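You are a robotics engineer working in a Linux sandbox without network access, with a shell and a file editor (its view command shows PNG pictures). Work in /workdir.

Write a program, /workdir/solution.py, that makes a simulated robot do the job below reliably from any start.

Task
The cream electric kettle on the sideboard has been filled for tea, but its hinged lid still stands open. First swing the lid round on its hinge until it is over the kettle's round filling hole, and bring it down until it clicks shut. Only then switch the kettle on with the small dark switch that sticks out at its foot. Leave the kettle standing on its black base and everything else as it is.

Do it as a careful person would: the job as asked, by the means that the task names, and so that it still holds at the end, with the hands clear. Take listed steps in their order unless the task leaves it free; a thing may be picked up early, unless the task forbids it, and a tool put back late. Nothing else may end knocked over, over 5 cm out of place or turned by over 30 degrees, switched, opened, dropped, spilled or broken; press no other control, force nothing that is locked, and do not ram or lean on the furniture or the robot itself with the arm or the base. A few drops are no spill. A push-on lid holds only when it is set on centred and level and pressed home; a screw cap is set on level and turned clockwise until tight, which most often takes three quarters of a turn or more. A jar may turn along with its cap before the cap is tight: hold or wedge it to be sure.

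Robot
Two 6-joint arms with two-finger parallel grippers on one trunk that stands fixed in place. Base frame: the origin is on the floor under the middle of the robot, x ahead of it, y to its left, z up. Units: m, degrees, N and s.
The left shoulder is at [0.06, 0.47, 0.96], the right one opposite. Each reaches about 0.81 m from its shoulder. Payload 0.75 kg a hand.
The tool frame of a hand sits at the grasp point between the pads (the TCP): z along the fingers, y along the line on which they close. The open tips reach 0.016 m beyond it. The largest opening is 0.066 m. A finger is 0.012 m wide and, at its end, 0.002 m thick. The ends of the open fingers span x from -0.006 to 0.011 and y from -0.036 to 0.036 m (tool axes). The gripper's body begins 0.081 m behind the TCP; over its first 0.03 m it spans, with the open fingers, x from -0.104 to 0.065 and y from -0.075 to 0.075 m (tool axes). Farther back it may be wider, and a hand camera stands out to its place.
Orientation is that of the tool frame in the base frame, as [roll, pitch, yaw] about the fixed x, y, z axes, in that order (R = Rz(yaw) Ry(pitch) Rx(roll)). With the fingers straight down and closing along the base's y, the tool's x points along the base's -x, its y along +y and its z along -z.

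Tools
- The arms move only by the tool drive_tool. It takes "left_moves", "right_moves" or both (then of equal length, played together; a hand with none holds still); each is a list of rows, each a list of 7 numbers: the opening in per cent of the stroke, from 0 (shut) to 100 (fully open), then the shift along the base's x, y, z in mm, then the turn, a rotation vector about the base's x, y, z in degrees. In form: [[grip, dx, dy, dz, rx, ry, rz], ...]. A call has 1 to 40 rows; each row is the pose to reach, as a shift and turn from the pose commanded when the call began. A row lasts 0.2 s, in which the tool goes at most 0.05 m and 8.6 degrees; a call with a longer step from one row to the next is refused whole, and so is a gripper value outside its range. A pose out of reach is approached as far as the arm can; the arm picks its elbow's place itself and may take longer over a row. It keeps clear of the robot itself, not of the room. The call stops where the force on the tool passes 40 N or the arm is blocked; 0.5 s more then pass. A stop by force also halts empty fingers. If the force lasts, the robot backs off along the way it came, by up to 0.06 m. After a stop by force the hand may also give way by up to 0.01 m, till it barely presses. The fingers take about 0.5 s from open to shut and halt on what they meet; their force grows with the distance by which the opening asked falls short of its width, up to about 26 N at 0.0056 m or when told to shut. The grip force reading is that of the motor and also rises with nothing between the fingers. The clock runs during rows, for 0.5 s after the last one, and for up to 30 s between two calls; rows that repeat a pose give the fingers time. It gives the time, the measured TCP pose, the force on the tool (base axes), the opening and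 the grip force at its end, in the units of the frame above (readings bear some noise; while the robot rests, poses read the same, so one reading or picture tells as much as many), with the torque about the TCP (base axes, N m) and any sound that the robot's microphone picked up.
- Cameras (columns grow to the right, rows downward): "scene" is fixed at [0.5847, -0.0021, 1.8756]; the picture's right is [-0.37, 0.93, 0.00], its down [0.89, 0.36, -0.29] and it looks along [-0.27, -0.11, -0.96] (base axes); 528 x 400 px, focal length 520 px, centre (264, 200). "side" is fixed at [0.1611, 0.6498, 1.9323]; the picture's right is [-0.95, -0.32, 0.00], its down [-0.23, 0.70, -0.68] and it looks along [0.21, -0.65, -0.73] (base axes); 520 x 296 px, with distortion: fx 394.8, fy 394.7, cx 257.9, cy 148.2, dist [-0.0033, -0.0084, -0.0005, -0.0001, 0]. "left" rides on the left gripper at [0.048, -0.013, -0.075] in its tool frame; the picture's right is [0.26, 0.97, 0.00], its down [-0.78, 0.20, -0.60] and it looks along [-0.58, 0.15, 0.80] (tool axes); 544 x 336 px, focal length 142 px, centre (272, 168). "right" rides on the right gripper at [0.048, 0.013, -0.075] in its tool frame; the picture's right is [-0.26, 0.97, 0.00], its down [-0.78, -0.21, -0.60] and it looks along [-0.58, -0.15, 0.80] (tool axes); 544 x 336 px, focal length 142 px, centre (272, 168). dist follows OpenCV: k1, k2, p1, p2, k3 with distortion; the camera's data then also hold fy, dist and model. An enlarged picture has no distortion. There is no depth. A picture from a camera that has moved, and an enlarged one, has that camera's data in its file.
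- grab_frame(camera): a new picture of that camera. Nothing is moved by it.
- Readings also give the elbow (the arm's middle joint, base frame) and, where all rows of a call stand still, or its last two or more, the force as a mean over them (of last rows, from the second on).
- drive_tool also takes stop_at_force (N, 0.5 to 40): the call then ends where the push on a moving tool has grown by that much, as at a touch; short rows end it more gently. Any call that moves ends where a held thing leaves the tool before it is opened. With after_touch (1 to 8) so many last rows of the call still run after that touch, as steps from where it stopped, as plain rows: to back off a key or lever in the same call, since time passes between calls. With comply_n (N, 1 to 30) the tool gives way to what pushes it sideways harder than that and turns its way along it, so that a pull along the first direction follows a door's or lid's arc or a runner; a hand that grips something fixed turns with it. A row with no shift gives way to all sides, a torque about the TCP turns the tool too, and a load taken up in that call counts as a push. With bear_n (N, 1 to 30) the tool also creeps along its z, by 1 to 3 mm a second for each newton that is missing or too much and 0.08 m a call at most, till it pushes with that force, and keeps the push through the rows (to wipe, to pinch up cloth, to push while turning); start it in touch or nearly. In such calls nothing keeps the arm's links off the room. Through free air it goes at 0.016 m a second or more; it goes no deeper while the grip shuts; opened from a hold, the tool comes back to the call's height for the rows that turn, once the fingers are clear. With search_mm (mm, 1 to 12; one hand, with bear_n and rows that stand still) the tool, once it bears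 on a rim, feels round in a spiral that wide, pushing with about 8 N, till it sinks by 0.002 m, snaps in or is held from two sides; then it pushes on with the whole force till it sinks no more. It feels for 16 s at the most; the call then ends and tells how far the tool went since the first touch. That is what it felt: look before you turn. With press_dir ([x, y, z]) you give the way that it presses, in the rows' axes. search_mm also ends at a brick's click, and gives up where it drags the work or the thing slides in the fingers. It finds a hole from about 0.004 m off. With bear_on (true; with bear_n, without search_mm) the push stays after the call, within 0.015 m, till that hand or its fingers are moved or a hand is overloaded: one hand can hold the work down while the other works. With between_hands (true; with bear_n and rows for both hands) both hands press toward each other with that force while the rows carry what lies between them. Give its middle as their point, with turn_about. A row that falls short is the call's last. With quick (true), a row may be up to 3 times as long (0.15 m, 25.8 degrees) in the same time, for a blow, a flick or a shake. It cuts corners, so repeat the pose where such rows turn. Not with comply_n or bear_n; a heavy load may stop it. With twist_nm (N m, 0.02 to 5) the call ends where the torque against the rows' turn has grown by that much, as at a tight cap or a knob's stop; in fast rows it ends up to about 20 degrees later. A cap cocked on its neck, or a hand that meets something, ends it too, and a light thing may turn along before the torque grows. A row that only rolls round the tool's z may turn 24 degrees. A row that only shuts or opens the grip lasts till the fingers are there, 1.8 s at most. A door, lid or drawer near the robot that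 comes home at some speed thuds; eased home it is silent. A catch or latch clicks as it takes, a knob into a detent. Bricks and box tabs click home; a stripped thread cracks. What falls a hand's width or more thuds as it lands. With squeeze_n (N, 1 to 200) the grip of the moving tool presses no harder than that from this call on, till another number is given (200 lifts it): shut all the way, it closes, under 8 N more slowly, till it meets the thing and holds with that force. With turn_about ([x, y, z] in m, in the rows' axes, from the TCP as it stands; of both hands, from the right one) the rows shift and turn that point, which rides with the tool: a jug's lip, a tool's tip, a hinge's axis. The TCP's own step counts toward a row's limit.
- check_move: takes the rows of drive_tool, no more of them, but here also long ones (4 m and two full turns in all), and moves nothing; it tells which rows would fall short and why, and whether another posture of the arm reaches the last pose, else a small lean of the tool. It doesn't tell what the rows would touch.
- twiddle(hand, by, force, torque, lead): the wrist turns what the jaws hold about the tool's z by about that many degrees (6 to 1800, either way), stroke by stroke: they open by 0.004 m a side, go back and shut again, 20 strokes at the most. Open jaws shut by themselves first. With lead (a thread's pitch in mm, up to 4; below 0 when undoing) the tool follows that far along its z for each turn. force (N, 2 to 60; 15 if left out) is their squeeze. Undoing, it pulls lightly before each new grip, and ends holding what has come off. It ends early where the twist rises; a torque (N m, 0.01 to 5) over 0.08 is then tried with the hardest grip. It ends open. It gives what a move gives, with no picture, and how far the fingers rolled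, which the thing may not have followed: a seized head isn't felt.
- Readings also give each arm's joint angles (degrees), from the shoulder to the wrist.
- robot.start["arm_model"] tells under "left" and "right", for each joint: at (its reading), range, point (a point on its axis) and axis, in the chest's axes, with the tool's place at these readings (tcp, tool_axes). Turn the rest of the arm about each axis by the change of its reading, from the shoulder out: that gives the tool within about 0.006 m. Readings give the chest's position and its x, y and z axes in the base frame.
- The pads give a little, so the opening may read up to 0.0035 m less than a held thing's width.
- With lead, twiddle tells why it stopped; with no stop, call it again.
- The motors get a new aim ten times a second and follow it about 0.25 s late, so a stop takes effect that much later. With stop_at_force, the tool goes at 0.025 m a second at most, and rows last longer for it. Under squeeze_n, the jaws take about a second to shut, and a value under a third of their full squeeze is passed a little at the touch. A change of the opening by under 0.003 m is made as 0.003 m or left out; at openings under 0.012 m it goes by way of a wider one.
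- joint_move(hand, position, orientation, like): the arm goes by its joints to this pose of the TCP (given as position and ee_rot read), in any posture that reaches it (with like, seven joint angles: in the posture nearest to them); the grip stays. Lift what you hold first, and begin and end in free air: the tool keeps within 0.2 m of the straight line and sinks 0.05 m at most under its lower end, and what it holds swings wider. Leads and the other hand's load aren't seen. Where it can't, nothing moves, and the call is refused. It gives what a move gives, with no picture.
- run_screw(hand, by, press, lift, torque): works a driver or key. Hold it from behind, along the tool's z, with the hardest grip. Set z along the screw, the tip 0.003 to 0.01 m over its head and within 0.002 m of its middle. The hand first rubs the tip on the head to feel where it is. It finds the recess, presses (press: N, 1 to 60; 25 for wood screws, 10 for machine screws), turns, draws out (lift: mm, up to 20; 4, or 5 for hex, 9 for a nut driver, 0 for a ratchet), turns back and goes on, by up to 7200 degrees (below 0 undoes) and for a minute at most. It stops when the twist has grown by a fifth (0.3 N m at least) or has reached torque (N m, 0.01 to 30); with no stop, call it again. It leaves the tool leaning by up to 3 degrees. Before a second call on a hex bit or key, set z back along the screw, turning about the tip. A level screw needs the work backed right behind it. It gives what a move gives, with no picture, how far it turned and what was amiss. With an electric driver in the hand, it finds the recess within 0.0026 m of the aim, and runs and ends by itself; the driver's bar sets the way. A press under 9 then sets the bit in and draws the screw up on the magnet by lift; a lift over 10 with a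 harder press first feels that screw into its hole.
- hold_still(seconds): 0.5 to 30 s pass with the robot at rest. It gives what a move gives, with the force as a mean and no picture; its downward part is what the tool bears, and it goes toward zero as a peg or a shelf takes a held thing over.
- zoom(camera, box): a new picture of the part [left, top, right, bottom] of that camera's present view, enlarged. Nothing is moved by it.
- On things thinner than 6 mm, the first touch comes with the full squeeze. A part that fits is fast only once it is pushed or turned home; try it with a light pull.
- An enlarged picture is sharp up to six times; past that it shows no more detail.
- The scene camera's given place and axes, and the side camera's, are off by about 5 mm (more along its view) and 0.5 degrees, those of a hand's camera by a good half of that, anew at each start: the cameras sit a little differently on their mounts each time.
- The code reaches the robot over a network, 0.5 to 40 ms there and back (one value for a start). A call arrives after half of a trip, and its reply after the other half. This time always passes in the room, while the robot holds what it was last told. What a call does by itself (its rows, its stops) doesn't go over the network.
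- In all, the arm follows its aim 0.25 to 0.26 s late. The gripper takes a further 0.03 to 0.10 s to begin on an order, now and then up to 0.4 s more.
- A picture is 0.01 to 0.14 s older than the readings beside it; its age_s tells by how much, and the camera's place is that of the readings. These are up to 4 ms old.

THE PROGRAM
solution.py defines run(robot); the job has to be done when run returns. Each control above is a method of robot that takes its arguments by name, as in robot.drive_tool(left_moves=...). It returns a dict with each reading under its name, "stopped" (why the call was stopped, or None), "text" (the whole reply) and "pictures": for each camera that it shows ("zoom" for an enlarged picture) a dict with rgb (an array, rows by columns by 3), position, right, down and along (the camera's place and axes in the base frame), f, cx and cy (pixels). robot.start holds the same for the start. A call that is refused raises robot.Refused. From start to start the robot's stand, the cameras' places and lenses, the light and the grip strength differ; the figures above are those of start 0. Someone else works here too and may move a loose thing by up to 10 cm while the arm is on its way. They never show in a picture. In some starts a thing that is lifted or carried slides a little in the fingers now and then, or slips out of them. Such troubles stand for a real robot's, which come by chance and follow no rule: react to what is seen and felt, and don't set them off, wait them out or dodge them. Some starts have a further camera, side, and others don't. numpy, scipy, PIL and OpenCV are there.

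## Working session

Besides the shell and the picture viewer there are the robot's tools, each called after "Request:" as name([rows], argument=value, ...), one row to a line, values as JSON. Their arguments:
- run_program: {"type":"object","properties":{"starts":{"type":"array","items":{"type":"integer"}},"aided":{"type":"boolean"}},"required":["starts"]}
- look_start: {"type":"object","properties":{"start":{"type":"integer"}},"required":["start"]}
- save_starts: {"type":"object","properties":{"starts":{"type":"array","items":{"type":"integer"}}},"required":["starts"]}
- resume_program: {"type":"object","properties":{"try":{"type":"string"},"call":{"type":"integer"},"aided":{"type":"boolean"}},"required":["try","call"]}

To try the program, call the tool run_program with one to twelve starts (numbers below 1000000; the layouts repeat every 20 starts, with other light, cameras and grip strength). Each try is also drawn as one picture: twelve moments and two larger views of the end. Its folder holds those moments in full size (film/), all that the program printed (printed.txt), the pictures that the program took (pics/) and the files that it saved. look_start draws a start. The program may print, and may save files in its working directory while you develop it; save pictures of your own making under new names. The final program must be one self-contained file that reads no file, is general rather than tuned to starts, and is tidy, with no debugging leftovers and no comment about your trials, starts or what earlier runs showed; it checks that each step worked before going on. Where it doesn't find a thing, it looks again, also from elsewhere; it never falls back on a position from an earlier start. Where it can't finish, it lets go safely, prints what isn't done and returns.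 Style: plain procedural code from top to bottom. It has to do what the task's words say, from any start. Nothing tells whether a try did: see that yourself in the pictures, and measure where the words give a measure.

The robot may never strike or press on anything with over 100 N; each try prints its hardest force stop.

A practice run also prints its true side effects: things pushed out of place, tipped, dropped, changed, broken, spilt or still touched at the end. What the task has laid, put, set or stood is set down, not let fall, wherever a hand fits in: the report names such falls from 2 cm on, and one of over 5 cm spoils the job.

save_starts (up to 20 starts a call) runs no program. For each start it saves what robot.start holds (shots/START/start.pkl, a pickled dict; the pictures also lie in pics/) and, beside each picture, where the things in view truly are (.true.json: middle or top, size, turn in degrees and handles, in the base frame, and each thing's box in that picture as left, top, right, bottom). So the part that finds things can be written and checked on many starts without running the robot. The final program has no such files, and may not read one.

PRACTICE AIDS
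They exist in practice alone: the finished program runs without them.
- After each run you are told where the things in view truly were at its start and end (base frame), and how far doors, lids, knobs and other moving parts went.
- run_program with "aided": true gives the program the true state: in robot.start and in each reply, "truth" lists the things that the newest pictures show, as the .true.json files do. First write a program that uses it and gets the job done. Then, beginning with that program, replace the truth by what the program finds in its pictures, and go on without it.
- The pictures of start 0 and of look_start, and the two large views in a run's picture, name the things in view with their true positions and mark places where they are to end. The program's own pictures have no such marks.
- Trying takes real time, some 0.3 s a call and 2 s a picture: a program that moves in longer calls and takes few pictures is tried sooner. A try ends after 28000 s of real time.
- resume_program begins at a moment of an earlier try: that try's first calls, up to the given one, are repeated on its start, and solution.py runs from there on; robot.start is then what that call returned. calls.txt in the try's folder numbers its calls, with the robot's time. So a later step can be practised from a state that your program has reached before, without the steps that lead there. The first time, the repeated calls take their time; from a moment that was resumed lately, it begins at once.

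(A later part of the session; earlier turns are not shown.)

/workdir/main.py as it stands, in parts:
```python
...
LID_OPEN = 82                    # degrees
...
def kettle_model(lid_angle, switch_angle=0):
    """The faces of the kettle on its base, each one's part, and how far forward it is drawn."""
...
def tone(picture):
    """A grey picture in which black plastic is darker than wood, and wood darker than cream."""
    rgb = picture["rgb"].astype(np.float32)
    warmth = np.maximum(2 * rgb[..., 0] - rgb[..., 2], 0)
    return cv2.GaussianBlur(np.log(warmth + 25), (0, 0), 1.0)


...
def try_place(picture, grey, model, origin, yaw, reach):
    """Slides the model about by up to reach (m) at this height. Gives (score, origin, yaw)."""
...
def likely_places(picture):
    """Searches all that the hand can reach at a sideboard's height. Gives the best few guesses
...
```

```bash
cd /workdir && wc -l main.py && cat main.py
```

```text
561 main.py
"""Shut the kettle's lid, then switch the kettle on, with the left hand.

The kettle is found by laying the outline of a model of it over the pictures. A fixed camera
tells where it stands; the hand's camera then tells where the hand truly is beside it.

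Places are given in the kettle's frame (m): the origin is on the sideboard under its middle,
x runs along the lid's hinge, y toward the spout and z up. A stance of the hand is
(heading, dip, roll) in degrees: where the fingers point, how far below the level, and how
far the hand is rolled about them.
"""
import cv2
import numpy as np
from scipy.spatial.transform import Rotation

HINGE = np.array([0.0, -0.062, 0.215])
LID_OPEN = 82                    # degrees
LID_TOP = 0.222                  # height of the shut lid where it is pressed
SWITCH_PIVOT = np.array([0.0727, 0.0, 0.038])
SWITCH_BEARING = 210             # degrees round the kettle, from its x
SWITCH_TRAVEL = 14               # degrees
PADDLE_TOP = 0.040

NOTHING, CREAM, DARK, LID, PADDLE = range(5)
SHADE = np.array([0, 1, -1, -1, -1], np.float32)
GOOD_FIT = 0.55                  # share of the outline that must lie on edges of the picture

TIPS = np.array([0.001, 0.0, 0.016])      # midway between the fingertips, tool frame
LOW_CORNER = np.array([0.008, 0.0, 0.016])  # the corner of the shut tips that presses
OPEN, LOOSE, SHUT = 100, 40, 0            # grip, per cent
VIEW = np.array([-0.21, -0.02, 0.35]), (-10, 45, 0)
SWITCH_STANCE = (-5, 50, 0)


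class Trouble(Exception):
    """A step did not work."""


# ---------------------------------------------------------------- the kettle's shape

def turn(axis, degrees):
    return Rotation.from_euler(axis, degrees, degrees=True).as_matrix()


def quads(grid):
    corners = [grid[:-1, :-1], grid[:-1, 1:], grid[1:, 1:], grid[1:, :-1]]
    return np.stack(corners, 2).reshape(-1, 4, 3)


def lathe(profile, steps=40):
    """A grid of points: the (radius, height) profile spun about z."""
    angle = np.linspace(0, 2 * np.pi, steps + 1)
    radius, z = np.array(profile, float).T[:, :, None]
    return np.stack([radius * np.cos(angle), radius * np.sin(angle), z + 0 * angle], -1)


def bar(start, end, half_width, low, high):
    ring = [(-half_width, low), (half_width, low), (half_width, high), (-half_width, high),
            (-half_width, low)]
    caps = [[(x, 0, (low + high) / 2)] * 5 for x in (start, end)]
    sides = [[(x, y, z) for y, z in ring] for x in np.linspace(start, end, 5)]
    return quads(np.array([caps[0], *sides, caps[1]]))


def body_radius(z):
    t = (z - 0.0326) / 0.1794
    return 0.0789 - 0.0194 * t + 0.0036 * t * (1 - t)


def kettle_model(lid_angle, switch_angle=0):
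    """The faces of the kettle on its base, each one's part, and how far forward it is drawn."""
    base = lathe([(0.0885, 0), (0.0885, 0.022), (0.078, 0.022), (0.078, 0.0326),
                  (0.05, 0.0326), (0.025, 0.0326), (0, 0.0326)])

    heights = np.r_[np.linspace(0.0326, 0.182, 11), np.linspace(0.188, 0.212, 5)]
    body = lathe([(body_radius(z), z) for z in heights] + [(0.0556, 0.212)], 72)
    spout = np.exp(-((np.linspace(0, 360, 73) - 90) / 19) ** 2)
    body[..., 1] += 0.021 * spout * np.clip((body[..., 2] - 0.175) / 0.037, 0, 1) ** 2

    z = np.linspace(0.0507, 0.16, 9)[:, None]
    radius = body_radius(z)
    angle = np.radians(168) + np.linspace(-0.0118, 0.0118, 4) / radius
    gauge = np.stack([radius * np.cos(angle), radius * np.sin(angle), z + 0 * angle], -1)

    path = 0.001 * np.array([
        (-62, 193.4), (-71, 194), (-80, 195), (-96.3, 196.4), (-105.7, 194.3), (-114, 188.5),
        (-120, 180), (-122.5, 169.5), (-123.7, 150), (-124.7, 130), (-125.7, 110), (-126.8, 90),
        (-125.3, 79.6), (-119.8, 69.8), (-110.6, 62), (-99.6, 57.8), (-85, 55), (-76, 53)])
    way = np.gradient(path, axis=0)
    way /= np.linalg.norm(way, axis=1, keepdims=True)
    handle = lathe([(0.0106, 0)] * len(path), 12)
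    handle[..., 2] = path[:, 1:] - handle[..., 1] * way[:, :1]
    handle[..., 1] = path[:, :1] + handle[..., 1] * way[:, 1:]

    disc = lathe([(0, -0.006), (0.02, -0.006), (0.035, -0.006), (0.0527, -0.006),
                  (0.0527, -0.001), (0.0582, -0.001), (0.0582, 0.002), (0.0466, 0.0045),
                  (0.035, 0.0064), (0.0175, 0.0082), (0, 0.0088)])
    disc[..., 1] = np.minimum(disc[..., 1], 0.038)
    knob = lathe([(0.005, 0.009), (0.005, 0.019), (0.0107, 0.02), (0.0107, 0.026), (0, 0.028)], 12)
    lid = np.vstack([quads(disc), quads(knob) + [0, 0.0126, 0]]) - [0, HINGE[1], 0]
    lid = lid @ turn("x", lid_angle).T + HINGE

    switch = np.vstack([bar(0.0785, 0.0974, 0.0043, 0.035, 0.0395),
                        bar(0.0974, 0.1254, 0.012, 0.036, 0.039)])
    switch = (switch - SWITCH_PIVOT) @ turn("y", switch_angle).T + SWITCH_PIVOT
    switch = switch @ turn("z", SWITCH_BEARING).T

    parts = [(quads(base), DARK, 0), (quads(body), CREAM, 0), (quads(gauge), DARK, 0.012),
             (quads(handle), DARK, 0), (lid, LID, 0), (switch, PADDLE, 0)]
    faces, kinds, forward = zip(*parts)
    counts = [len(f) for f in faces]
    return np.vstack(faces), np.repeat(kinds, counts), np.repeat(forward, counts)


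# ---------------------------------------------------------------- laying it over a picture

def camera_of(picture, origin=np.zeros(3), axes=np.eye(3)):
    """The picture's camera, in the frame that has this origin and these axes."""
    return {"at": axes.T @ (picture["position"] - origin),
            "axes": axes.T @ np.c_[picture["right"], picture["down"], picture["along"]],
            "f": picture["f"], "centre": np.array([picture["cx"], picture["cy"]]) - 0.5,
            "shape": picture["rgb"].shape[:2]}


def project(camera, points):
    local = (points - camera["at"]) @ camera["axes"]
    pixels = local[..., :2] / np.maximum(local[..., 2:], 1e-3) * camera["f"] + camera["centre"]
    return pixels, local[..., 2]


def rays(camera, pixels):
    flat = (pixels - camera["centre"]) / camera["f"]
    return np.insert(flat, 2, 1.0, axis=-1) @ camera["axes"].T


def moved(camera, step, pivot):
    """The camera shifted by step[:3] and turned about the pivot by step[3:]."""
    rotation = Rotation.from_rotvec(step[3:]).as_matrix()
    return dict(camera, at=pivot + rotation @ (camera["at"] - pivot) + step[:3],
                axes=rotation @ camera["axes"])


def tone(picture):
    """A grey picture in which black plastic is darker than wood, and wood darker than cream."""
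    rgb = picture["rgb"].astype(np.float32)
    warmth = np.maximum(2 * rgb[..., 0] - rgb[..., 2], 0)
    return cv2.GaussianBlur(np.log(warmth + 25), (0, 0), 1.0)


def outline(camera, model, hidden=None):
    """The model's visible edges: pixels, normals toward the brighter side, points and parts."""
    faces, kinds, forward = model
    pixels, depths = project(camera, faces)
    toward = camera["at"] - faces.mean(1)
    normals = np.cross(faces[:, 2] - faces[:, 0], faces[:, 3] - faces[:, 1])
    facing = (toward * normals).sum(1) > 0
    kinds = np.where((kinds == CREAM) & ~facing, DARK, kinds)
    order = np.argsort(forward * facing - np.linalg.norm(toward, axis=1))
    corners = np.round(pixels * 16).astype(np.int32)
    drawn = np.full(camera["shape"], -1, np.int32)
    for face in order[depths.min(1)[order] > 0.02]:
        cv2.fillConvexPoly(drawn, corners[face], int(face), cv2.LINE_8, 4)
    part, depth = np.r_[kinds, NOTHING][drawn], np.r_[depths.mean(1), np.inf][drawn]

    shade = SHADE[part]
    smooth = cv2.GaussianBlur(shade, (0, 0), 1.2)
    slope = np.dstack([cv2.Sobel(smooth, -1, 1, 0), cv2.Sobel(smooth, -1, 0, 1)])
    usable = np.pad(np.ones(np.subtract(shade.shape, 10), bool), 5)
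    if hidden is not None:
        usable &= ~hidden
    found = []
    for du, dv in ((1, 0), (0, 1)):
        v, u = np.nonzero(usable & (shade != np.roll(shade, (-dv, -du), (0, 1))))
        steep = np.abs(slope[v, u, dv]) > np.maximum(np.abs(slope[v, u, du]), 0.8)
        v, u = v[steep], u[steep]
        nearer = depth[v + dv, u + du] < depth[v, u]
        own = v + dv * nearer, u + du * nearer
        found.append(np.c_[u + du / 2, v + dv / 2, slope[v, u], depth[own], part[own]])
    edge = np.vstack(found)
    return {"pixels": edge[:, :2], "parts": edge[:, 5],
            "normals": edge[:, 2:4] / np.linalg.norm(edge[:, 2:4], axis=1, keepdims=True),
            "points": camera["at"] + rays(camera, edge[:, :2]) * edge[:, 4:5]}


def slide(grey, edges, reach):
    """The shift in pixels that lays the outline best on the picture's edges, and its score."""
    if len(edges["pixels"]) < 100:
        return np.zeros(2), 0.0
    smooth = cv2.GaussianBlur(grey, (0, 0), 1.0)
    slope = np.stack([cv2.Sobel(smooth, -1, 1, 0), cv2.Sobel(smooth, -1, 0, 1)]) / 8
    slope /= np.linalg.norm(slope, axis=0) + 0.04
    slope = np.pad(slope, ((0, 0), (reach, reach), (reach, reach)))
    size = 2 * reach + 1
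    picked = np.linspace(0, len(edges["pixels"]) - 1, 250).astype(int)
    score = np.zeros((size, size), np.float32)
    for (u, v), (nu, nv) in zip(edges["pixels"][picked].astype(int), edges["normals"][picked]):
        score += nu * slope[0, v:v + size, u:u + size] + nv * slope[1, v:v + size, u:u + size]
    v, u = np.unravel_index(score.argmax(), score.shape)
    return np.array([u, v], float) - reach, float(score.max()) / len(picked)


def nearest_edges(grey, edges, reach):
    """For each point of the outline: how far off the picture's edge lies, and how clear it is."""
    steps = np.arange(-reach - 1.0, reach + 2.0)
    spots = edges["pixels"][:, None] + steps[:, None] * edges["normals"][:, None]
    profile = cv2.remap(grey, spots.astype(np.float32), None, cv2.INTER_LINEAR,
                        borderMode=cv2.BORDER_REPLICATE)
    rise = (profile[:, 2:] - profile[:, :-2]) / 2
    before, here, after, steps = rise[:, :-2], rise[:, 1:-1], rise[:, 2:], steps[2:-2]
    merit = np.minimum(here, 0.15) * np.exp(-(steps / reach) ** 2)
    merit *= (here >= after) & (here > before)
    best = np.arange(len(merit)), merit.argmax(1)
    bend = np.minimum(before[best] - 2 * here[best] + after[best], -1e-6)
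    offsets = steps[best[1]] + np.clip((before[best] - after[best]) / (2 * bend), -0.5, 0.5)
    return offsets, np.clip((here[best] - 0.02) / 0.08, 0, 1) * (merit[best] > 0)


def matched(grey, edges):
    """Which points of the outline lie on an edge of the picture."""
    offsets, weights = nearest_edges(grey, edges, 4)
    return (np.abs(offsets) < 2) & (weights > 0.15)


def fit(grey, camera, model, pivot, doubt, hidden=None):
    """Moves the camera till the outline lies on the picture's edges. Gives it with the share of
    the outline that does. doubt is how far it may well shift (m) and turn (rad)."""
    stiffness = 1 / np.square(doubt)
    total = np.zeros(6)
    for reach in (16, 12, 8, 6, 4, 3, None):
        edges = outline(camera, model, hidden)
        if len(edges["pixels"]) < 200:
            return camera, 0.0
        if reach is None:
            return camera, matched(grey, edges).mean()
        offsets, weights = nearest_edges(grey, edges, reach)
        nudged = [project(moved(camera, step, pivot), edges["points"])[0]
                  for step in 1e-5 * np.eye(6)]
        jacobian = ((nudged - edges["pixels"]) * edges["normals"]).sum(2).T / 1e-5
        step = np.zeros(6)
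        for sharpness in range(2, 10):
            misses = (offsets - jacobian @ step) / max(reach / sharpness, 0.7)
            weighted = jacobian.T * weights / (1 + misses ** 2) ** 2 / (4 * reach)
            step = np.linalg.solve(weighted @ jacobian + np.diag(stiffness),
                                   weighted @ offsets - stiffness * total)
        camera, total = moved(camera, step, pivot), total + step


def enlarge(robot, name, camera, point, width):
    """An enlarged picture, so many pixels of the plain one wide, round a point."""
    whole = np.array(camera["shape"][::-1])
    size = whole * min(1, width / whole[0])
    corner = np.clip(project(camera, point)[0] - size / 2, 0, whole - size)
    box = [int(n) for n in (*corner, *(corner + size))]
    return robot.zoom(camera=name, box=box)["pictures"]["zoom"]


# ---------------------------------------------------------------- finding the kettle

def try_place(picture, grey, model, origin, yaw, reach):
    """Slides the model about by up to reach (m) at this height. Gives (score, origin, yaw)."""
    camera = camera_of(picture, origin, turn("z", yaw))
    middle = np.array([0, 0, 0.12])
    pixel, depth = project(camera, middle)
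    if depth < 0.15 or np.any(pixel < 0) or np.any(pixel > camera["shape"][::-1]):
        return 0.0, origin, yaw
    shift, score = slide(grey, outline(camera, model), int(reach * camera["f"] / depth) + 1)
    ray = rays(camera, pixel + shift)
    spot = camera["at"] + ray * (middle[2] - camera["at"][2]) / ray[2]
    return score, origin + turn("z", yaw) @ (spot - middle), yaw


def likely_places(picture):
    """Searches all that the hand can reach at a sideboard's height. Gives the best few guesses
    as (score, origin, yaw, lid angle)."""
    grey = tone(picture)
    models = {angle: kettle_model(angle) for angle in (LID_OPEN, 0)}
    rough = [try_place(picture, grey, models[LID_OPEN], np.array([x, y, z]), yaw, 0.11)
             for x in (0.4, 0.55, 0.7) for y in np.arange(-0.3, 0.61, 0.15)
             for z, yaw in ((0.74, 0), (0.8, 120), (0.86, 240))]
    places = []
    for score, origin, _ in sorted(rough, key=lambda guess: -guess[0]):
        if score > 0 and all(np.linalg.norm((origin - other)[:2]) > 0.05 for other in places):
            places.append(origin)
    guesses = [max(((*try_place(picture, grey, model, origin, yaw, 0.03), angle)
                    for angle, model in models.items() for yaw in range(-180, 180, 15)),
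                   key=lambda guess: guess[0]) for origin in places[:4]]
    return sorted(guesses, key=lambda guess: -guess[0])


def locate(picture, origin, yaw, lid_angle):
    """Refines a guess in an enlarged picture. Gives (share matched, origin, yaw)."""
    grey, model = tone(picture), kettle_model(lid_angle)
    given = camera_of(picture)
    sight = origin - given["at"]
    _, origin, yaw = max((try_place(picture, grey, model, origin + sight * farther, yaw + more, 0.03)
                          for farther in (-0.08, -0.04, 0, 0.04, 0.08) for more in (-8, 0, 8)),
                         key=lambda guess: guess[0])
    camera, share = fit(grey, camera_of(picture, origin, turn("z", yaw)), model, np.zeros(3),
                        [0.05, 0.05, 0.05, 0.02, 0.02, 0.3])
    axes = given["axes"] @ camera["axes"].T
    return share, given["at"] - axes @ camera["at"], np.degrees(np.arctan2(axes[1, 0], axes[0, 0]))


def find_kettle(robot, job):
    """Sets the kettle's frame, from the first camera that shows it clearly."""
    for name in [name for name in ("scene", "side", "left") if name in robot.start["pictures"]]:
        picture = robot.grab_frame(camera=name)["pictures"][name]
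        camera = camera_of(picture)
        for _, origin, yaw, lid_angle in likely_places(picture)[:2]:
            middle = origin + [0, 0, 0.15]
            width = 0.55 * camera["f"] / project(camera, middle)[1]
            share, origin, yaw = locate(enlarge(robot, name, camera, middle, width),
                                        origin, yaw, lid_angle)
            if share > GOOD_FIT:
                job.update(origin=origin, axes=turn("z", yaw), lid=lid_angle,
                           shift=np.zeros(3), twist=np.eye(3))
                return True
    return False


# ---------------------------------------------------------------- the hand

def stance_axes(stance):
    heading, dip, roll = stance
    return turn("z", heading) @ turn("y", 90 + dip) @ turn("z", roll)


def read_pose(job):
    """The tool's place and axes as the motors give them."""
    reading = job["reading"]
    axes = Rotation.from_euler("xyz", reading["left_ee_rot"], degrees=True).as_matrix()
    return job["axes"].T @ (reading["left_position"] - job["origin"]), job["axes"].T @ axes


def true_pose(job):
    """The same, put right by what the hand's camera last saw."""
    place, axes = read_pose(job)
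    return place + job["shift"], job["twist"] @ axes


def where(job, point=TIPS):
    place, axes = true_pose(job)
    return place + axes @ point


def drive(robot, job, way, pace, point=TIPS, **options):
    """Takes a point of the hand through the (place, stance, grip) of the way, by at most pace
    (m) a row. Gives whether a click was heard."""
    start, start_axes = true_pose(job)
    place, axes, rows = start, start_axes, []
    for goal, stance, grip in way:
        goal_axes = stance_axes(stance)
        shift = goal - goal_axes @ point - place
        swing = Rotation.from_matrix(goal_axes @ axes.T).as_rotvec(degrees=True)
        count = int(max(np.linalg.norm(shift) / pace, np.linalg.norm(swing) / 7)) + 1
        for part in np.arange(1, count + 1) / count:
            turned = (Rotation.from_rotvec(swing * part, degrees=True)
                      * Rotation.from_matrix(axes @ start_axes.T)).as_rotvec(degrees=True)
            rows.append([grip, *(1000 * job["axes"] @ (place + shift * part - start)).tolist(),
                         *(job["axes"] @ turned).tolist()])
        place, axes = place + shift, goal_axes
    job["reading"] = reading = robot.drive_tool(left_moves=rows, **options)
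    if reading["stopped"] and "stop_at_force" not in options:
        raise Trouble("the arm was stopped on its way: " + reading["stopped"])
    return "click" in reading["text"]


def finger_mask(camera, opening):
    """The pixels that the fingers hide; the camera is given in the tool's frame."""
    mask = np.zeros(camera["shape"], np.uint8)
    for side in (-1, 1):
        corners = [(x, side * (opening / 2 + y), z)
                   for xs, thickness, z in (((-0.007, 0.011), 0.003, 0.016),
                                            ((-0.016, 0.02), 0.03, -0.04),
                                            ((-0.016, 0.02), 0.03, -0.068))
                   for x in xs for y in (0, thickness)]
        pixels = project(camera, np.array(corners))[0].astype(np.int32)
        cv2.fillConvexPoly(mask, cv2.convexHull(pixels), 1)
    return cv2.dilate(mask, np.ones((9, 9), np.uint8)) > 0


def look(robot, job, focus, first=False):
    """Takes a picture from the hand, and learns from it where the hand truly is and how the lid
    stands. Gives the picture and its camera."""
    mount = job["mount"]
    place, axes = true_pose(job)
    picture = enlarge(robot, "left", mount, axes.T @ (focus - place), 300)
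    lens = {key: camera_of(picture)[key] for key in ("f", "centre", "shape")}
    hidden = finger_mask(dict(mount, **lens), job["reading"]["left_grip_width"])
    grey, model = tone(picture), kettle_model(job["lid"], job["switch"])
    camera = dict(lens, at=place + axes @ mount["at"], axes=axes @ mount["axes"])
    doubt = [0.02] * 3 + [0.08] * 3 if first else [0.006] * 3 + [0.03] * 3

    shift, _ = slide(grey, outline(camera, model, hidden), 80 if first else 25)
    aside = np.r_[0, 0, 0, camera["axes"] @ [shift[1], -shift[0], 0] / camera["f"]]
    camera, share = max((fit(grey, guess, model, guess["at"], doubt, hidden)
                         for guess in (camera, moved(camera, aside, camera["at"]))),
                        key=lambda result: result[1])

    def lid_match(angle):
        edges = outline(camera, kettle_model(angle, job["switch"]), hidden)
        return 2 * matched(grey, edges).sum() - len(edges["pixels"])

    if share > GOOD_FIT / 2:
        rough = max([job["lid"], *range(0, 86, 4)], key=lid_match)
        job["lid"] = max([rough, *range(max(rough - 2, 0), rough + 3)], key=lid_match)
        model = kettle_model(job["lid"], job["switch"])
        camera, share = fit(grey, camera, model, camera["at"], doubt, hidden)
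    if share < GOOD_FIT:
        raise Trouble("the kettle is not where the hand's camera should show it")
    read_place, read_axes = read_pose(job)
    axes = camera["axes"] @ mount["axes"].T
    job.update(shift=camera["at"] - axes @ mount["at"] - read_place, twist=axes @ read_axes.T)
    return picture, camera


def draw_back(robot, job):
    """Draws the hand straight back from whatever it touches, and a little up."""
    shift = job["axes"] @ (-70 * true_pose(job)[1][:, 2] + [0, 0, 25])
    grip = float(np.clip(job["reading"]["left_grip_width"] / 0.00066, 0, 100))
    rows = [[grip, *(shift * k / 6).tolist(), 0, 0, 0] for k in range(1, 7)]
    job["reading"] = robot.drive_tool(left_moves=rows)


# ---------------------------------------------------------------- the steps

def take_bearings(robot, job):
    """Finds the kettle and brings the hand before it, where its camera shows all of it."""
    if not find_kettle(robot, job):
        job.update(origin=np.zeros(3), axes=np.eye(3), shift=np.zeros(3), twist=np.eye(3))
        drive(robot, job, [(np.array([0.28, 0.3, 1.2]), (-25, 55, 0), OPEN)], 0.03)
        if not find_kettle(robot, job):
            raise Trouble("no camera shows the kettle")
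    drive(robot, job, [(*VIEW, OPEN)], 0.03)
    look(robot, job, [0, 0, 0.15], first=True)


def at_lid(angle, x=-0.033, out=0.078, grip=LOOSE):
    """The hand astride the lid's near edge, so far out from the hinge, with its camera on top:
    that way up the wrist can roll with the lid all the way down."""
    return HINGE + turn("x", angle) @ [x, out, 0], (-15, 15, 90 + angle), grip


def lower_lid(robot, job):
    """Swings the lid over the hole with its edge loosely between the fingers: one pushes it over,
    the other bears it down to just above the rim and slides out. Gives whether it clicked."""
    start = job["lid"]
    drive(robot, job, [(np.array([-0.2, -0.04, 0.33]), (-15, 25, 85), OPEN),
                       at_lid(start, x=-0.16, grip=OPEN)], 0.03)
    drive(robot, job, [at_lid(start, x=-0.1, grip=OPEN)], 0.015)
    look(robot, job, [0, -0.02, 0.2])
    entry = at_lid(start, grip=OPEN)
    drive(robot, job, [entry], 0.01)
    if np.linalg.norm(where(job) - entry[0]) > 0.018:
        raise Trouble("the fingers did not get astride the lid")

    # The soft arm sinks as it turns back, so the swing begins farther out on the lid.
    drive(robot, job, [at_lid(start - 6, out=0.086, grip=70), at_lid(start - 14, out=0.09)], 0.004)
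    for angle in (56, 44, 32):
        drive(robot, job, [at_lid(angle)], 0.005)
    look(robot, job, [-0.03, 0, 0.2])
    if job["lid"] > 50:
        raise Trouble("the lid did not come along with the fingers")

    level = at_lid(15)[1]
    clicked = drive(robot, job, [(np.array([-0.058, 0.018, 0.24]), level, LOOSE),
                                 (np.array([-0.08, 0.022, 0.24]), level, LOOSE)], 0.003)
    job["lid"] = 0
    return clicked


def press_down(robot, job, spot, stance, depth, force):
    """Presses on a spot from just above it till it clicks, or is firm. Gives whether it clicked."""
    for _ in range(3):
        goal = spot - [0, 0, depth + 0.015]
        if drive(robot, job, [(goal, stance, SHUT)], 0.004, LOW_CORNER, stop_at_force=force):
            return True
        if where(job, LOW_CORNER)[2] < spot[2] - depth + 0.004:
            break
    return False


def lift_off(robot, job, stance):
    drive(robot, job, [(where(job) + [0, 0, 0.05], stance, SHUT)], 0.012)


def press_lid(robot, job, force):
    """Presses the lid home beside its knob. Gives whether it clicked."""
    spot, stance = np.array([-0.03, 0.015, LID_TOP]), (-20, 45, 0)
    drive(robot, job, [(spot + [-0.06, 0, 0.09], stance, SHUT)], 0.02, LOW_CORNER)
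    drive(robot, job, [(spot + [0, 0, 0.045], stance, SHUT)], 0.01, LOW_CORNER)
    clicked = press_down(robot, job, spot, stance, 0.0, force)
    lift_off(robot, job, stance)
    return clicked


def shut_lid(robot, job):
    if job["lid"] > 40:
        job["latched"] = lower_lid(robot, job)
        drive(robot, job, [(np.array([-0.15, 0.01, 0.28]), (-15, 20, 90), OPEN),
                           (*VIEW, OPEN)], 0.02)
        look(robot, job, [0, 0, 0.15])
    for force in (10, 15):
        if job["lid"] > 40 or (job["latched"] and job["lid"] <= 2):
            break
        job["latched"] = press_lid(robot, job, force) or job["latched"]
        drive(robot, job, [(*VIEW, OPEN)], 0.02)
        look(robot, job, [0, 0, 0.15])
    if job["lid"] > 2:
        job["latched"] = False
        raise Trouble("the lid is not down")


def light_is_on(picture, camera):
    """Whether the paddle shows its blue-white light."""
    middle = turn("z", SWITCH_BEARING) @ [0.108, 0, 0.032]
    (u, v), depth = project(camera, middle)
    rows, columns = np.indices(camera["shape"])
    near = np.hypot(columns - u, rows - v) < 0.014 * camera["f"] / depth
    red, _, blue = picture["rgb"][near].astype(int).T
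    return np.count_nonzero((blue > 110) & (blue > 1.25 * red)) >= 3


def switch_on(robot, job):
    """Presses the paddle down with the shut fingertips, looking again on the way down to it."""
    outward = turn("z", SWITCH_BEARING)
    before = np.array([-0.17, -0.065, 0.16]), SWITCH_STANCE, SHUT
    foot = [-0.06, -0.03, 0.05]
    drive(robot, job, [before], 0.025)
    look(robot, job, foot)
    for radius, force in ((0.113, 9), (0.109, 12), (0.117, 15)):
        spot = outward @ [radius, 0, PADDLE_TOP]
        for height in (0.06, 0.03):
            drive(robot, job, [(spot + [0, 0, height], SWITCH_STANCE, SHUT)], 0.01, LOW_CORNER)
            look(robot, job, foot)
        clicked = press_down(robot, job, spot, SWITCH_STANCE, 0.01, force)
        job["switch"] = SWITCH_TRAVEL if clicked else job["switch"]
        lift_off(robot, job, SWITCH_STANCE)
        drive(robot, job, [before], 0.02)
        if light_is_on(*look(robot, job, foot)):
            return
    raise Trouble("the switch's light is not on")


def run(robot):
    job = {"reading": robot.start, "origin": np.zeros(3), "axes": np.eye(3), "shift": np.zeros(3),
           "twist": np.eye(3), "lid": LID_OPEN, "switch": 0, "latched": False}
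    job["mount"] = camera_of(robot.start["pictures"]["left"], *read_pose(job))
    to_do = ["shut the lid", "switch the kettle on"]
    for _ in range(3):
        try:
            take_bearings(robot, job)
            shut_lid(robot, job)
            to_do = ["switch the kettle on"]
            switch_on(robot, job)
            to_do = []
            drive(robot, job, [(*VIEW, SHUT)], 0.03)
            break
        except (Trouble, robot.Refused) as trouble:
            print("Drawing back:", trouble)
            draw_back(robot, job)
    print("Not done: " + ", ".join(to_do) if to_do else "The lid is shut and the kettle is on.")
```

```bash
cd /workdir && cat dbg.py offfind.py tr.py && ls && ls runs && nproc
```

```text
# ======== development wrapper
import pickle as _pk, time as _tm
_LOG=[]; _drive=drive; _look=look; _run=run; _find=find_kettle; _fit=fit; _S={}
def _f(v,k=1000): return '['+' '.join('%.0f'%(x*k) for x in v)+']'
def fit(grey,camera,model,pivot,doubt,hidden=None):
    c,s=_fit(grey,camera,model,pivot,doubt,hidden); _S.update(share=s,model=model,hidden=hidden,cam=c,grey=grey); return c,s
def drive(robot,job,way,pace,point=TIPS,**o):
    try:
        return _drive(robot,job,way,pace,point,**o)
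    finally:
        r=job['reading']; t={t['name']:t for t in r.get('truth',[])}
        ex=[l[:70] for l in r['text'].split('\n') if not l.startswith(('left','right','chest','time'))]
        print('%5.1f go'%r['time'],_f(way[-1][0]),'err',_f(where(job,point)-way[-1][0]),'F',_f(r['left_force'],1),[(v['now'],v['centre']) for k,v in t.items() if k in('kettle lid',)],*ex)
        _LOG.append(('drive',dict(r)))
def look(robot,job,focus,first=False):
    _e=globals()['enlarge']
    def e(*a): _S['pic']=_e(*a); _S['job']=dict(job); return _S['pic']
    globals()['enlarge']=e
    try:
        return _look(robot,job,focus,first)
    finally:
        globals()['enlarge']=_e
        print('      look %.2f'%_S['share'],'lid',job['lid'],'shift',_f(job['shift']),'twist',_f(Rotation.from_matrix(job['twist']).as_rotvec(degrees=True),1),'tips',_f(where(job)))
        _LOG.append(('look',dict(pic=_S['pic'],job=_S['job'],focus=focus,first=first,cam=_S['cam'],hidden=_S['hidden'],lid=job['lid'],switch=job['switch'],share=_S['share'])))
def find_kettle(robot,job):
    t=_tm.process_time(); ok=_find(robot,job)
    print('find',ok,'%.2f'%_S.get('share',0),_f(job['origin']),'yaw %.1f'%np.degrees(np.arctan2(job['axes'][1,0],job['axes'][0,0])),job['lid'],'%.1fs'%(_tm.process_time()-t)); return ok
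def run(robot):
    try: _run(robot)
    finally: _pk.dump(_LOG,open('log.pkl','wb'))
import pickle,sys,time,json,glob
import main as m, numpy as np
from tr import truth
for s in map(int,sys.argv[2:]):
    d=pickle.load(open(f'shots/{s}/start.pkl','rb')); K=np.array(truth(s)['kettle lid']['pivot'])-m.HINGE
    p=d['pictures'].get(sys.argv[1])
    if p is None: continue
    t=time.time(); G=m.likely_places(p)
    print(s,'%.1fs'%(time.time()-t),[(round(g[0],2),np.round((g[1]-K)*1000).astype(int).tolist(),g[2],g[3]) for g in G[:2]])
import json,glob,numpy as np
def truth(s):
    T={}
    for f in sorted(glob.glob(f'/workdir/shots/{s}/pics/*.true.json')):
        for t in json.load(open(f))['things']: T.setdefault(t['name'],t)
    return T
if __name__=='__main__':
  for s in range(20):
    T=truth(s)
    print('==',s)
    for n,t in T.items():
        if 'kettle' in n: print('  ',{k:v for k,v in t.items() if k not in('box','moves')})
    print('   ',[(n,t['centre']) for n,t in T.items() if 'kettle' not in n])
P.json
data.py
dbg.py
head.py
kin.py
lag.py
m_left0.png
m_left1.png
m_right0.png
m_right1.png
m_scene0.png
m_scene1.png
m_side0.png
m_side1.png
main.py
model.py
mont.py
mz.py
offfind.py
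path.py
pics
runs
shape.py
shots
show.py
solution.py
start0
tips.py
tr.py
v.png
002_start0
002_start19
002_start3
002_start7
003_start7
004_start7
005_start0
005_start19
005_start2
005_start5
2
```

```bash
cd /workdir && python3 - <<'EOF'
s=open('main.py').read()
a=s.index('def likely_places'); b=s.index('def locate')
s=s[:a]+'''def likely_places(picture):
    """Searches all that the hand can reach at about a sideboard's height. Gives the best few
    guesses as (score, origin, yaw, lid angle)."""
    grey = tone(picture)
    models = {angle: kettle_model(angle) for angle in (LID_OPEN, 0)}
    rough = [try_place(picture, grey, models[LID_OPEN], np.array([x, y, 0.8]), yaw, 0.11)
             for x in (0.4, 0.55, 0.7) for y in np.arange(-0.3, 0.61, 0.15) for yaw in (0, 120, 240)]
    places = []
    for score, origin, _ in sorted(rough, key=lambda guess: -guess[0]):
        if score > 0 and all(np.linalg.norm(origin - other) > 0.05 for other in places):
            places.append(origin)
    guesses = []
    for origin in places[:3]:
        sight = origin - picture["position"]
        tried = [(*try_place(picture, grey, model, origin + sight * farther, yaw, 0.03), angle)
                 for angle, model in models.items() for yaw in range(-180, 180, 15)
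                 for farther in (-0.05, 0, 0.05)]
        guesses.append(max(tried, key=lambda guess: guess[0]))
    return sorted(guesses, key=lambda guess: -guess[0])


'''+s[b:]
open('main.py','w').write(s)
EOF
(python3 offfind.py scene $(seq 0 19) > /tmp/a.txt &  python3 offfind.py side $(seq 0 19) > /tmp/b.txt; wait; cat /tmp/a.txt; echo; cat /tmp/b.txt)
```

```text
0 3.8s [(0.75, [3, -7, 0], 0, 82), (0.15, [-52, -426, 0], -15, 0)]
1 6.0s [(0.75, [-8, 8, 0], 0, 82), (0.22, [24, -373, 55], 30, 0)]
2 3.8s [(0.77, [2, 6, 0], 0, 82), (0.15, [-89, 151, 53], 135, 0)]
3 5.4s [(0.73, [5, 2, 0], 0, 82), (0.19, [-5, 378, 0], 135, 0)]
4 5.3s [(0.75, [-4, 10, 0], 0, 82), (0.21, [56, 276, 0], -180, 0)]
5 5.4s [(0.73, [-6, 8, 0], 0, 82), (0.23, [-53, 168, 0], 165, 0)]
6 5.7s [(0.72, [-2, 5, 0], 0, 82), (0.21, [64, 19, 61], 150, 0)]
7 5.5s [(0.72, [2, -1, 0], 0, 82), (0.17, [140, -96, 0], -180, 0)]
8 5.6s [(0.77, [3, 1, 0], 0, 82), (0.16, [115, 484, -56], -150, 82)]
9 5.2s [(0.75, [-7, 4, 0], 0, 82), (0.21, [54, 290, -54], -15, 0)]
10 2.4s [(0.71, [12, -2, 0], 0, 82), (0.0, [124, 514, 59], -180, 82)]
11 4.0s [(0.69, [4, 2, 0], 0, 82), (0.15, [143, 126, 0], -15, 0)]
12 5.4s [(0.72, [1, 1, 0], 0, 82), (0.15, [152, 415, 0], -60, 82)]
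13 5.4s [(0.73, [-14, -5, 0], 0, 82), (0.33, [131, 590, -56], -165, 82)]
14 5.2s [(0.72, [0, -4, 0], 0, 82), (0.17, [-57, 303, -55], -165, 0)]
15 5.1s [(0.74, [-7, 5, 0], 0, 82), (0.29, [23, -374, 54], 90, 0)]
16 5.6s [(0.74, [-1, 7, 0], 0, 82), (0.22, [149, 608, -60], 165, 0)]
17 5.4s [(0.71, [11, -8, 0], 0, 82), (0.2, [-34, 251, 0], 120, 0)]
18 5.2s [(0.77, [-9, -2, 0], 0, 82), (0.22, [156, -9, 59], -180, 0)]
19 5.4s [(0.71, [-5, -14, 0], 0, 82), (0.2, [33, -45, -57], 60, 0)]

0 4.6s [(0.69, [-3, -4, 0], 0, 82), (0.25, [107, -208, -57], -120, 82)]
1 5.0s [(0.7, [0, 2, 0], 0, 82), (0.26, [-75, -171, -57], 60, 0)]
2 5.2s [(0.68, [-2, 4, 0], 0, 82), (0.27, [-15, 831, -47], -150, 0)]
3 5.0s [(0.66, [-4, -4, 0], 0, 82), (0.2, [88, -184, 0], 15, 0)]
4 5.1s [(0.72, [1, 3, 0], 0, 82), (0.31, [-46, -233, -54], 150, 0)]
5 5.2s [(0.7, [0, 1, 0], 0, 82), (0.22, [95, -124, 0], -180, 0)]
6 5.3s [(0.64, [1, -6, 0], 0, 82), (0.27, [-148, 111, -46], 30, 0)]
7 5.5s [(0.69, [-3, -10, 0], 0, 82), (0.32, [-124, 695, 37], 165, 0)]
8 5.4s [(0.68, [-7, 3, 0], 0, 82), (0.19, [-210, -373, 45], 60, 0)]
9 5.1s [(0.61, [-3, 6, 0], 0, 82), (0.27, [-279, -112, -47], 15, 0)]
10 5.1s [(0.65, [4, -31, -42], 30, 0), (0.23, [96, -145, 0], 165, 0)]
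11 5.3s [(0.48, [-8, 2, 0], 0, 82), (0.28, [23, 323, 38], 105, 0)]
12 3.5s [(0.65, [1, 9, 0], 0, 82), (0.2, [87, -161, 0], -120, 82)]
13 5.4s [(0.63, [0, 12, 0], 0, 82), (0.28, [121, 19, -39], 60, 0)]
14 5.2s [(0.71, [0, 3, 0], 0, 82), (0.28, [67, -127, 0], 15, 0)]
15 5.5s [(0.65, [-6, -7, 0], 0, 82), (0.32, [28, 585, -48], -15, 0)]
16 5.5s [(0.7, [2, -2, 0], 0, 82), (0.24, [-54, 277, 63], 0, 82)]
17 3.8s [(0.72, [-3, -7, 0], 0, 82), (0.2, [244, -346, -42], -45, 82)]
18 5.2s [(0.67, [-2, -8, 0], 0, 82), (0.4, [-80, 808, -47], -150, 0)]
19 5.4s [(0.75, [3, 3, 0], 0, 82), (0.29, [136, 579, -44], 150, 0)]
```

```bash
cd /workdir && cat main.py dbg.py > solution.py
```

```text
(no output)
```

Request:
run_program(starts=[0], aided=true)

```text
start 0: the program ran to its end; ended at 77 s after 41 calls; force stops 0; side effects: none; picture: runs/006_start0/film.png
truly, at the start (base frame, m): kettle lid middle [0.521, 0.055, 1.072], turned to 82.0 degrees (shut 0.0, open 82.0); kettle switch middle [0.423, 0.053, 0.838], turned to 0.0 degrees (shut 0.0, open 14.0); table lamp switch middle [0.466, -0.27, 0.892], slid to -0.0 (shut 0.0, open 0.002); kettle middle [0.52, 0.077, 0.914], turned -90.0 degrees; table lamp middle [0.55, -0.27, 1.01], turned -90.0 degrees; mug middle [0.42, 0.35, 0.847], turned -70.0 degrees
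truly, at the end (base frame, m): kettle lid middle [0.521, 0.104, 1.015], turned to -0.0 degrees (shut 0.0, open 82.0); kettle switch middle [0.425, 0.053, 0.829], turned to 14.0 degrees (shut 0.0, open 14.0); kettle middle [0.52, 0.076, 0.914], turned -90.0 degrees; table lamp switch middle [0.466, -0.27, 0.892], slid to -0.0 (shut 0.0, open 0.002); table lamp middle [0.55, -0.27, 1.01], turned -90.0 degrees; kettle base middle [0.52, 0.108, 0.811], turned -90.0 degrees; mug middle [0.42, 0.35, 0.847], turned -70.0 degrees
truly, parts that move: kettle lid turns from 0 (shut) to 82 (open) degrees: 82 at the start, -0 to 82 on the way, -0 at the end; kettle switch turns from 0 (shut) to 14 (open) degrees: 0 at the start, 0 to 14 on the way, 14 at the end; table lamp switch slides from 0 (shut) to 2 (open) mm: -0 at the start, -0 to -0 on the way, -0 at the end; top sideboard drawer slides from 0 (shut) to 308 (open) mm: 0 at the start, 0 to 0 on the way, 0 at the end
1])]
 20.9 go [-33 -6 269] err [-1 1 1] F [9 -13 -1] [(40.9, [0.521, 0.09, 1.053])]
 22.3 go [-33 4 256] err [-0 0 1] F [9 -13 -2] [(30.3, [0.521, 0.097, 1.044])]
      look 0.51 lid 10 shift [6 -12 -3] twist [0 -0 1] tips [-33 5 257]
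Drawing back: the kettle is not where the hand's camera should show it
find True 0.91 [522 98 801] yaw 0.6 0 4.4s
 33.2 go [-210 -20 350] err [-2 5 8] F [-2 14 -10] [(-0.0, [0.521, 0.105, 1.015])]
      look 0.92 lid 0 shift [8 -8 -1] twist [0 -1 0] tips [-205 -23 357]
 35.7 go [-90 15 312] err [-1 -3 -6] F [6 -10 6] [(-0.0, [0.521, 0.105, 1.015])]
 37.8 go [-30 15 267] err [-4 3 5] F [-9 8 -3] [(-0.0, [0.521, 0.105, 1.015])]
 41.8 go [-30 15 207] err [2 0 14] F [-4 5 -5] [(-0.0, [0.521, 0.105, 1.015])] stopped in row 17 (left hand): the force on the tool changed by as muc
 43.3 go [-24 13 276] err [1 1 -7] F [-5 6 -7] [(-0.0, [0.521, 0.105, 1.015])]
 46.1 go [-210 -20 350] err [1 -4 3] F [-0 5 -9] [(-0.0, [0.521, 0.105, 1.015])]
      look 0.93 lid 0 shift [8 -9 -2] twist [0 -0 0] tips [-209 -25 352]
 48.5 go [-90 15 312] err [-2 2 7] F [3 -6 6] [(-0.0, [0.521, 0.105, 1.015])]
 50.8 go [-30 15 267] err [-3 3 -0] F [-11 10 -4] [(-0.0, [0.521, 0.105, 1.015])]
 54.4 go [-30 15 207] err [3 -2 13] F [1 -2 14] [(-0.0, [0.521, 0.104, 1.015])]
 56.1 go [-23 12 275] err [-1 0 -16] F [-10 10 -7] [(-0.0, [0.521, 0.104, 1.015])]
 58.9 go [-210 -20 350] err [3 -5 -6] F [0 3 -8] [(-0.0, [0.521, 0.104, 1.015])]
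      look 0.94 lid 0 shift [8 -9 -2] twist [0 -0 0] tips [-206 -25 344]
 61.4 go [-170 -65 160] err [-4 5 16] F [-0 -3 6] [(-0.0, [0.521, 0.104, 1.015])]
      look 0.98 lid 0 shift [8 -9 -3] twist [0 -1 1] tips [-174 -59 174]
 64.7 go [-98 -57 100] err [-1 3 -5] F [-8 12 1] [(-0.0, [0.521, 0.104, 1.015])]
      look 0.96 lid 0 shift [8 -7 -3] twist [0 -1 1] tips [-93 -52 99]
 66.3 go [-98 -57 70] err [4 -1 4] F [2 -3 5] [(-0.0, [0.521, 0.104, 1.015])]
      look 0.91 lid 0 shift [10 -7 -2] twist [-0 -1 1] tips [-88 -58 79]
 70.8 go [-98 -57 15] err [1 -1 13] F [-1 2 -2] [(-0.0, [0.521, 0.104, 1.015])] heard: click stopped in row 16 (left hand): the force on the tool changed by as muc
 72.3 go [-91 -58 83] err [-3 4 -16] F [-1 0 -9] [(-0.0, [0.521, 0.104, 1.015])]
 74.3 go [-170 -65 160] err [4 -3 2] F [0 1 -9] [(-0.0, [0.521, 0.104, 1.015])]
      look 0.96 lid 0 shift [9 -8 -4] twist [0 -1 1] tips [-167 -70 161]
 76.7 go [-210 -20 350] err [2 -7 6] F [1 -1 -7] [(-0.0, [0.521, 0.104, 1.015])]
The lid is shut and the kettle is on.
```

```bash
cd /workdir && head -30 runs/006_start0/printed.txt; ls runs/006_start0 runs/006_start0/pics runs/006_start0/film; cat runs/006_start0/calls.txt | head -30 | cut -c1-200
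```

```text
find True 0.95 [522 98 802] yaw 0.6 82 3.9s
  5.9 go [-210 -20 350] err [-1 -2 -10] F [5 -18 8] [(82.0, [0.521, 0.055, 1.072])]
      look 0.94 lid 82 shift [5 -9 -3] twist [0 -1 1] tips [-206 -32 337]
 12.1 go [-160 -51 292] err [-2 6 13] F [-1 -3 5] [(82.0, [0.521, 0.055, 1.072])]
 13.7 go [-100 -51 292] err [-0 2 -6] F [-7 11 -2] [(82.0, [0.521, 0.055, 1.072])]
      look 0.85 lid 82 shift [6 -12 -3] twist [0 -0 1] tips [-99 -52 286]
 16.1 go [-33 -51 292] err [-1 -1 -1] F [-9 12 -2] [(82.0, [0.521, 0.055, 1.072])]
 18.2 go [-33 -28 298] err [5 -6 -14] F [8 -14 -1] [(64.0, [0.521, 0.072, 1.067])]
 19.6 go [-33 -18 280] err [0 -0 1] F [9 -13 -0] [(53.0, [0.521, 0.082, 1.061])]
 20.9 go [-33 -6 269] err [-1 1 1] F [9 -13 -1] [(40.9, [0.521, 0.09, 1.053])]
 22.3 go [-33 4 256] err [-0 0 1] F [9 -13 -2] [(30.3, [0.521, 0.097, 1.044])]
      look 0.51 lid 10 shift [6 -12 -3] twist [0 -0 1] tips [-33 5 257]
Drawing back: the kettle is not where the hand's camera should show it
find True 0.91 [522 98 801] yaw 0.6 0 4.4s
 33.2 go [-210 -20 350] err [-2 5 8] F [-2 14 -10] [(-0.0, [0.521, 0.105, 1.015])]
      look 0.92 lid 0 shift [8 -8 -1] twist [0 -1 0] tips [-205 -23 357]
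 35.7 go [-90 15 312] err [-1 -3 -6] F [6 -10 6] [(-0.0, [0.521, 0.105, 1.015])]
 37.8 go [-30 15 267] err [-4 3 5] F [-9 8 -3] [(-0.0, [0.521, 0.105, 1.015])]
 41.8 go [-30 15 207] err [2 0 14] F [-4 5 -5] [(-0.0, [0.521, 0.105, 1.015])] stopped in row 17 (left hand): the force on the tool changed by as muc
 43.3 go [-24 13 276] err [1 1 -7] F [-5 6 -7] [(-0.0, [0.521, 0.105, 1.015])]
 46.1 go [-210 -20 350] err [1 -4 3] F [-0 5 -9] [(-0.0, [0.521, 0.105, 1.015])]
      look 0.93 lid 0 shift [8 -9 -2] twist [0 -0 0] tips [-209 -25 352]
 48.5 go [-90 15 312] err [-2 2 7] F [3 -6 6] [(-0.0, [0.521, 0.105, 1.015])]
 50.8 go [-30 15 267] err [-3 3 -0] F [-11 10 -4] [(-0.0, [0.521, 0.105, 1.015])]
 54.4 go [-30 15 207] err [3 -2 13] F [1 -2 14] [(-0.0, [0.521, 0.104, 1.015])]
 56.1 go [-23 12 275] err [-1 0 -16] F [-10 10 -7] [(-0.0, [0.521, 0.104, 1.015])]
 58.9 go [-210 -20 350] err [3 -5 -6] F [0 3 -8] [(-0.0, [0.521, 0.104, 1.015])]
      look 0.94 lid 0 shift [8 -9 -2] twist [0 -0 0] tips [-206 -25 344]
 61.4 go [-170 -65 160] err [-4 5 16] F [-0 -3 6] [(-0.0, [0.521, 0.104, 1.015])]
      look 0.98 lid 0 shift [8 -9 -3] twist [0 -1 1] tips [-174 -59 174]
runs/006_start0:
calls.txt
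film
film.png
log.pkl
pics
printed.txt
solution.py

runs/006_start0/film:
00_0s.png
01_0s.png
02_12s.png
03_18s.png
04_24s.png
05_24s.png
06_42s.png
07_48s.png
08_54s.png
09_61s.png
10_77s.png
11_77s.png

runs/006_start0/pics:
000_left.json
000_left.png
000_right.json
000_right.png
000_scene.json
000_scene.png
000_side.json
000_side.png
001_scene.json
001_scene.png
002_zoom.json
002_zoom.png
005_zoom.json
005_zoom.png
009_zoom.json
009_zoom.png
016_zoom.json
016_zoom.png
019_scene.json
019_scene.png
020_zoom.json
020_zoom.png
023_zoom.json
023_zoom.png
030_zoom.json
030_zoom.png
038_zoom.json
038_zoom.png
041_zoom.json
041_zoom.png
043_zoom.json
043_zoom.png
045_zoom.json
045_zoom.png
050_zoom.json
050_zoom.png
1 0.0 s grab_frame
2 3.7 s zoom
3 5.9 s drive_tool
4 5.9 s zoom
5 12.1 s drive_tool
6 13.7 s drive_tool
7 13.7 s zoom
8 16.1 s drive_tool
9 18.2 s drive_tool
10 19.6 s drive_tool
11 20.9 s drive_tool
12 22.3 s drive_tool
13 22.4 s zoom
14 24.4 s drive_tool
15 24.5 s grab_frame
16 28.6 s zoom
17 33.2 s drive_tool
18 33.3 s zoom
19 35.7 s drive_tool
20 37.8 s drive_tool
21 41.8 s drive_tool
22 43.3 s drive_tool
23 46.1 s drive_tool
24 46.1 s zoom
25 48.5 s drive_tool
26 50.8 s drive_tool
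27 54.4 s drive_tool
28 56.1 s drive_tool
29 58.9 s drive_tool
30 58.9 s zoom
```

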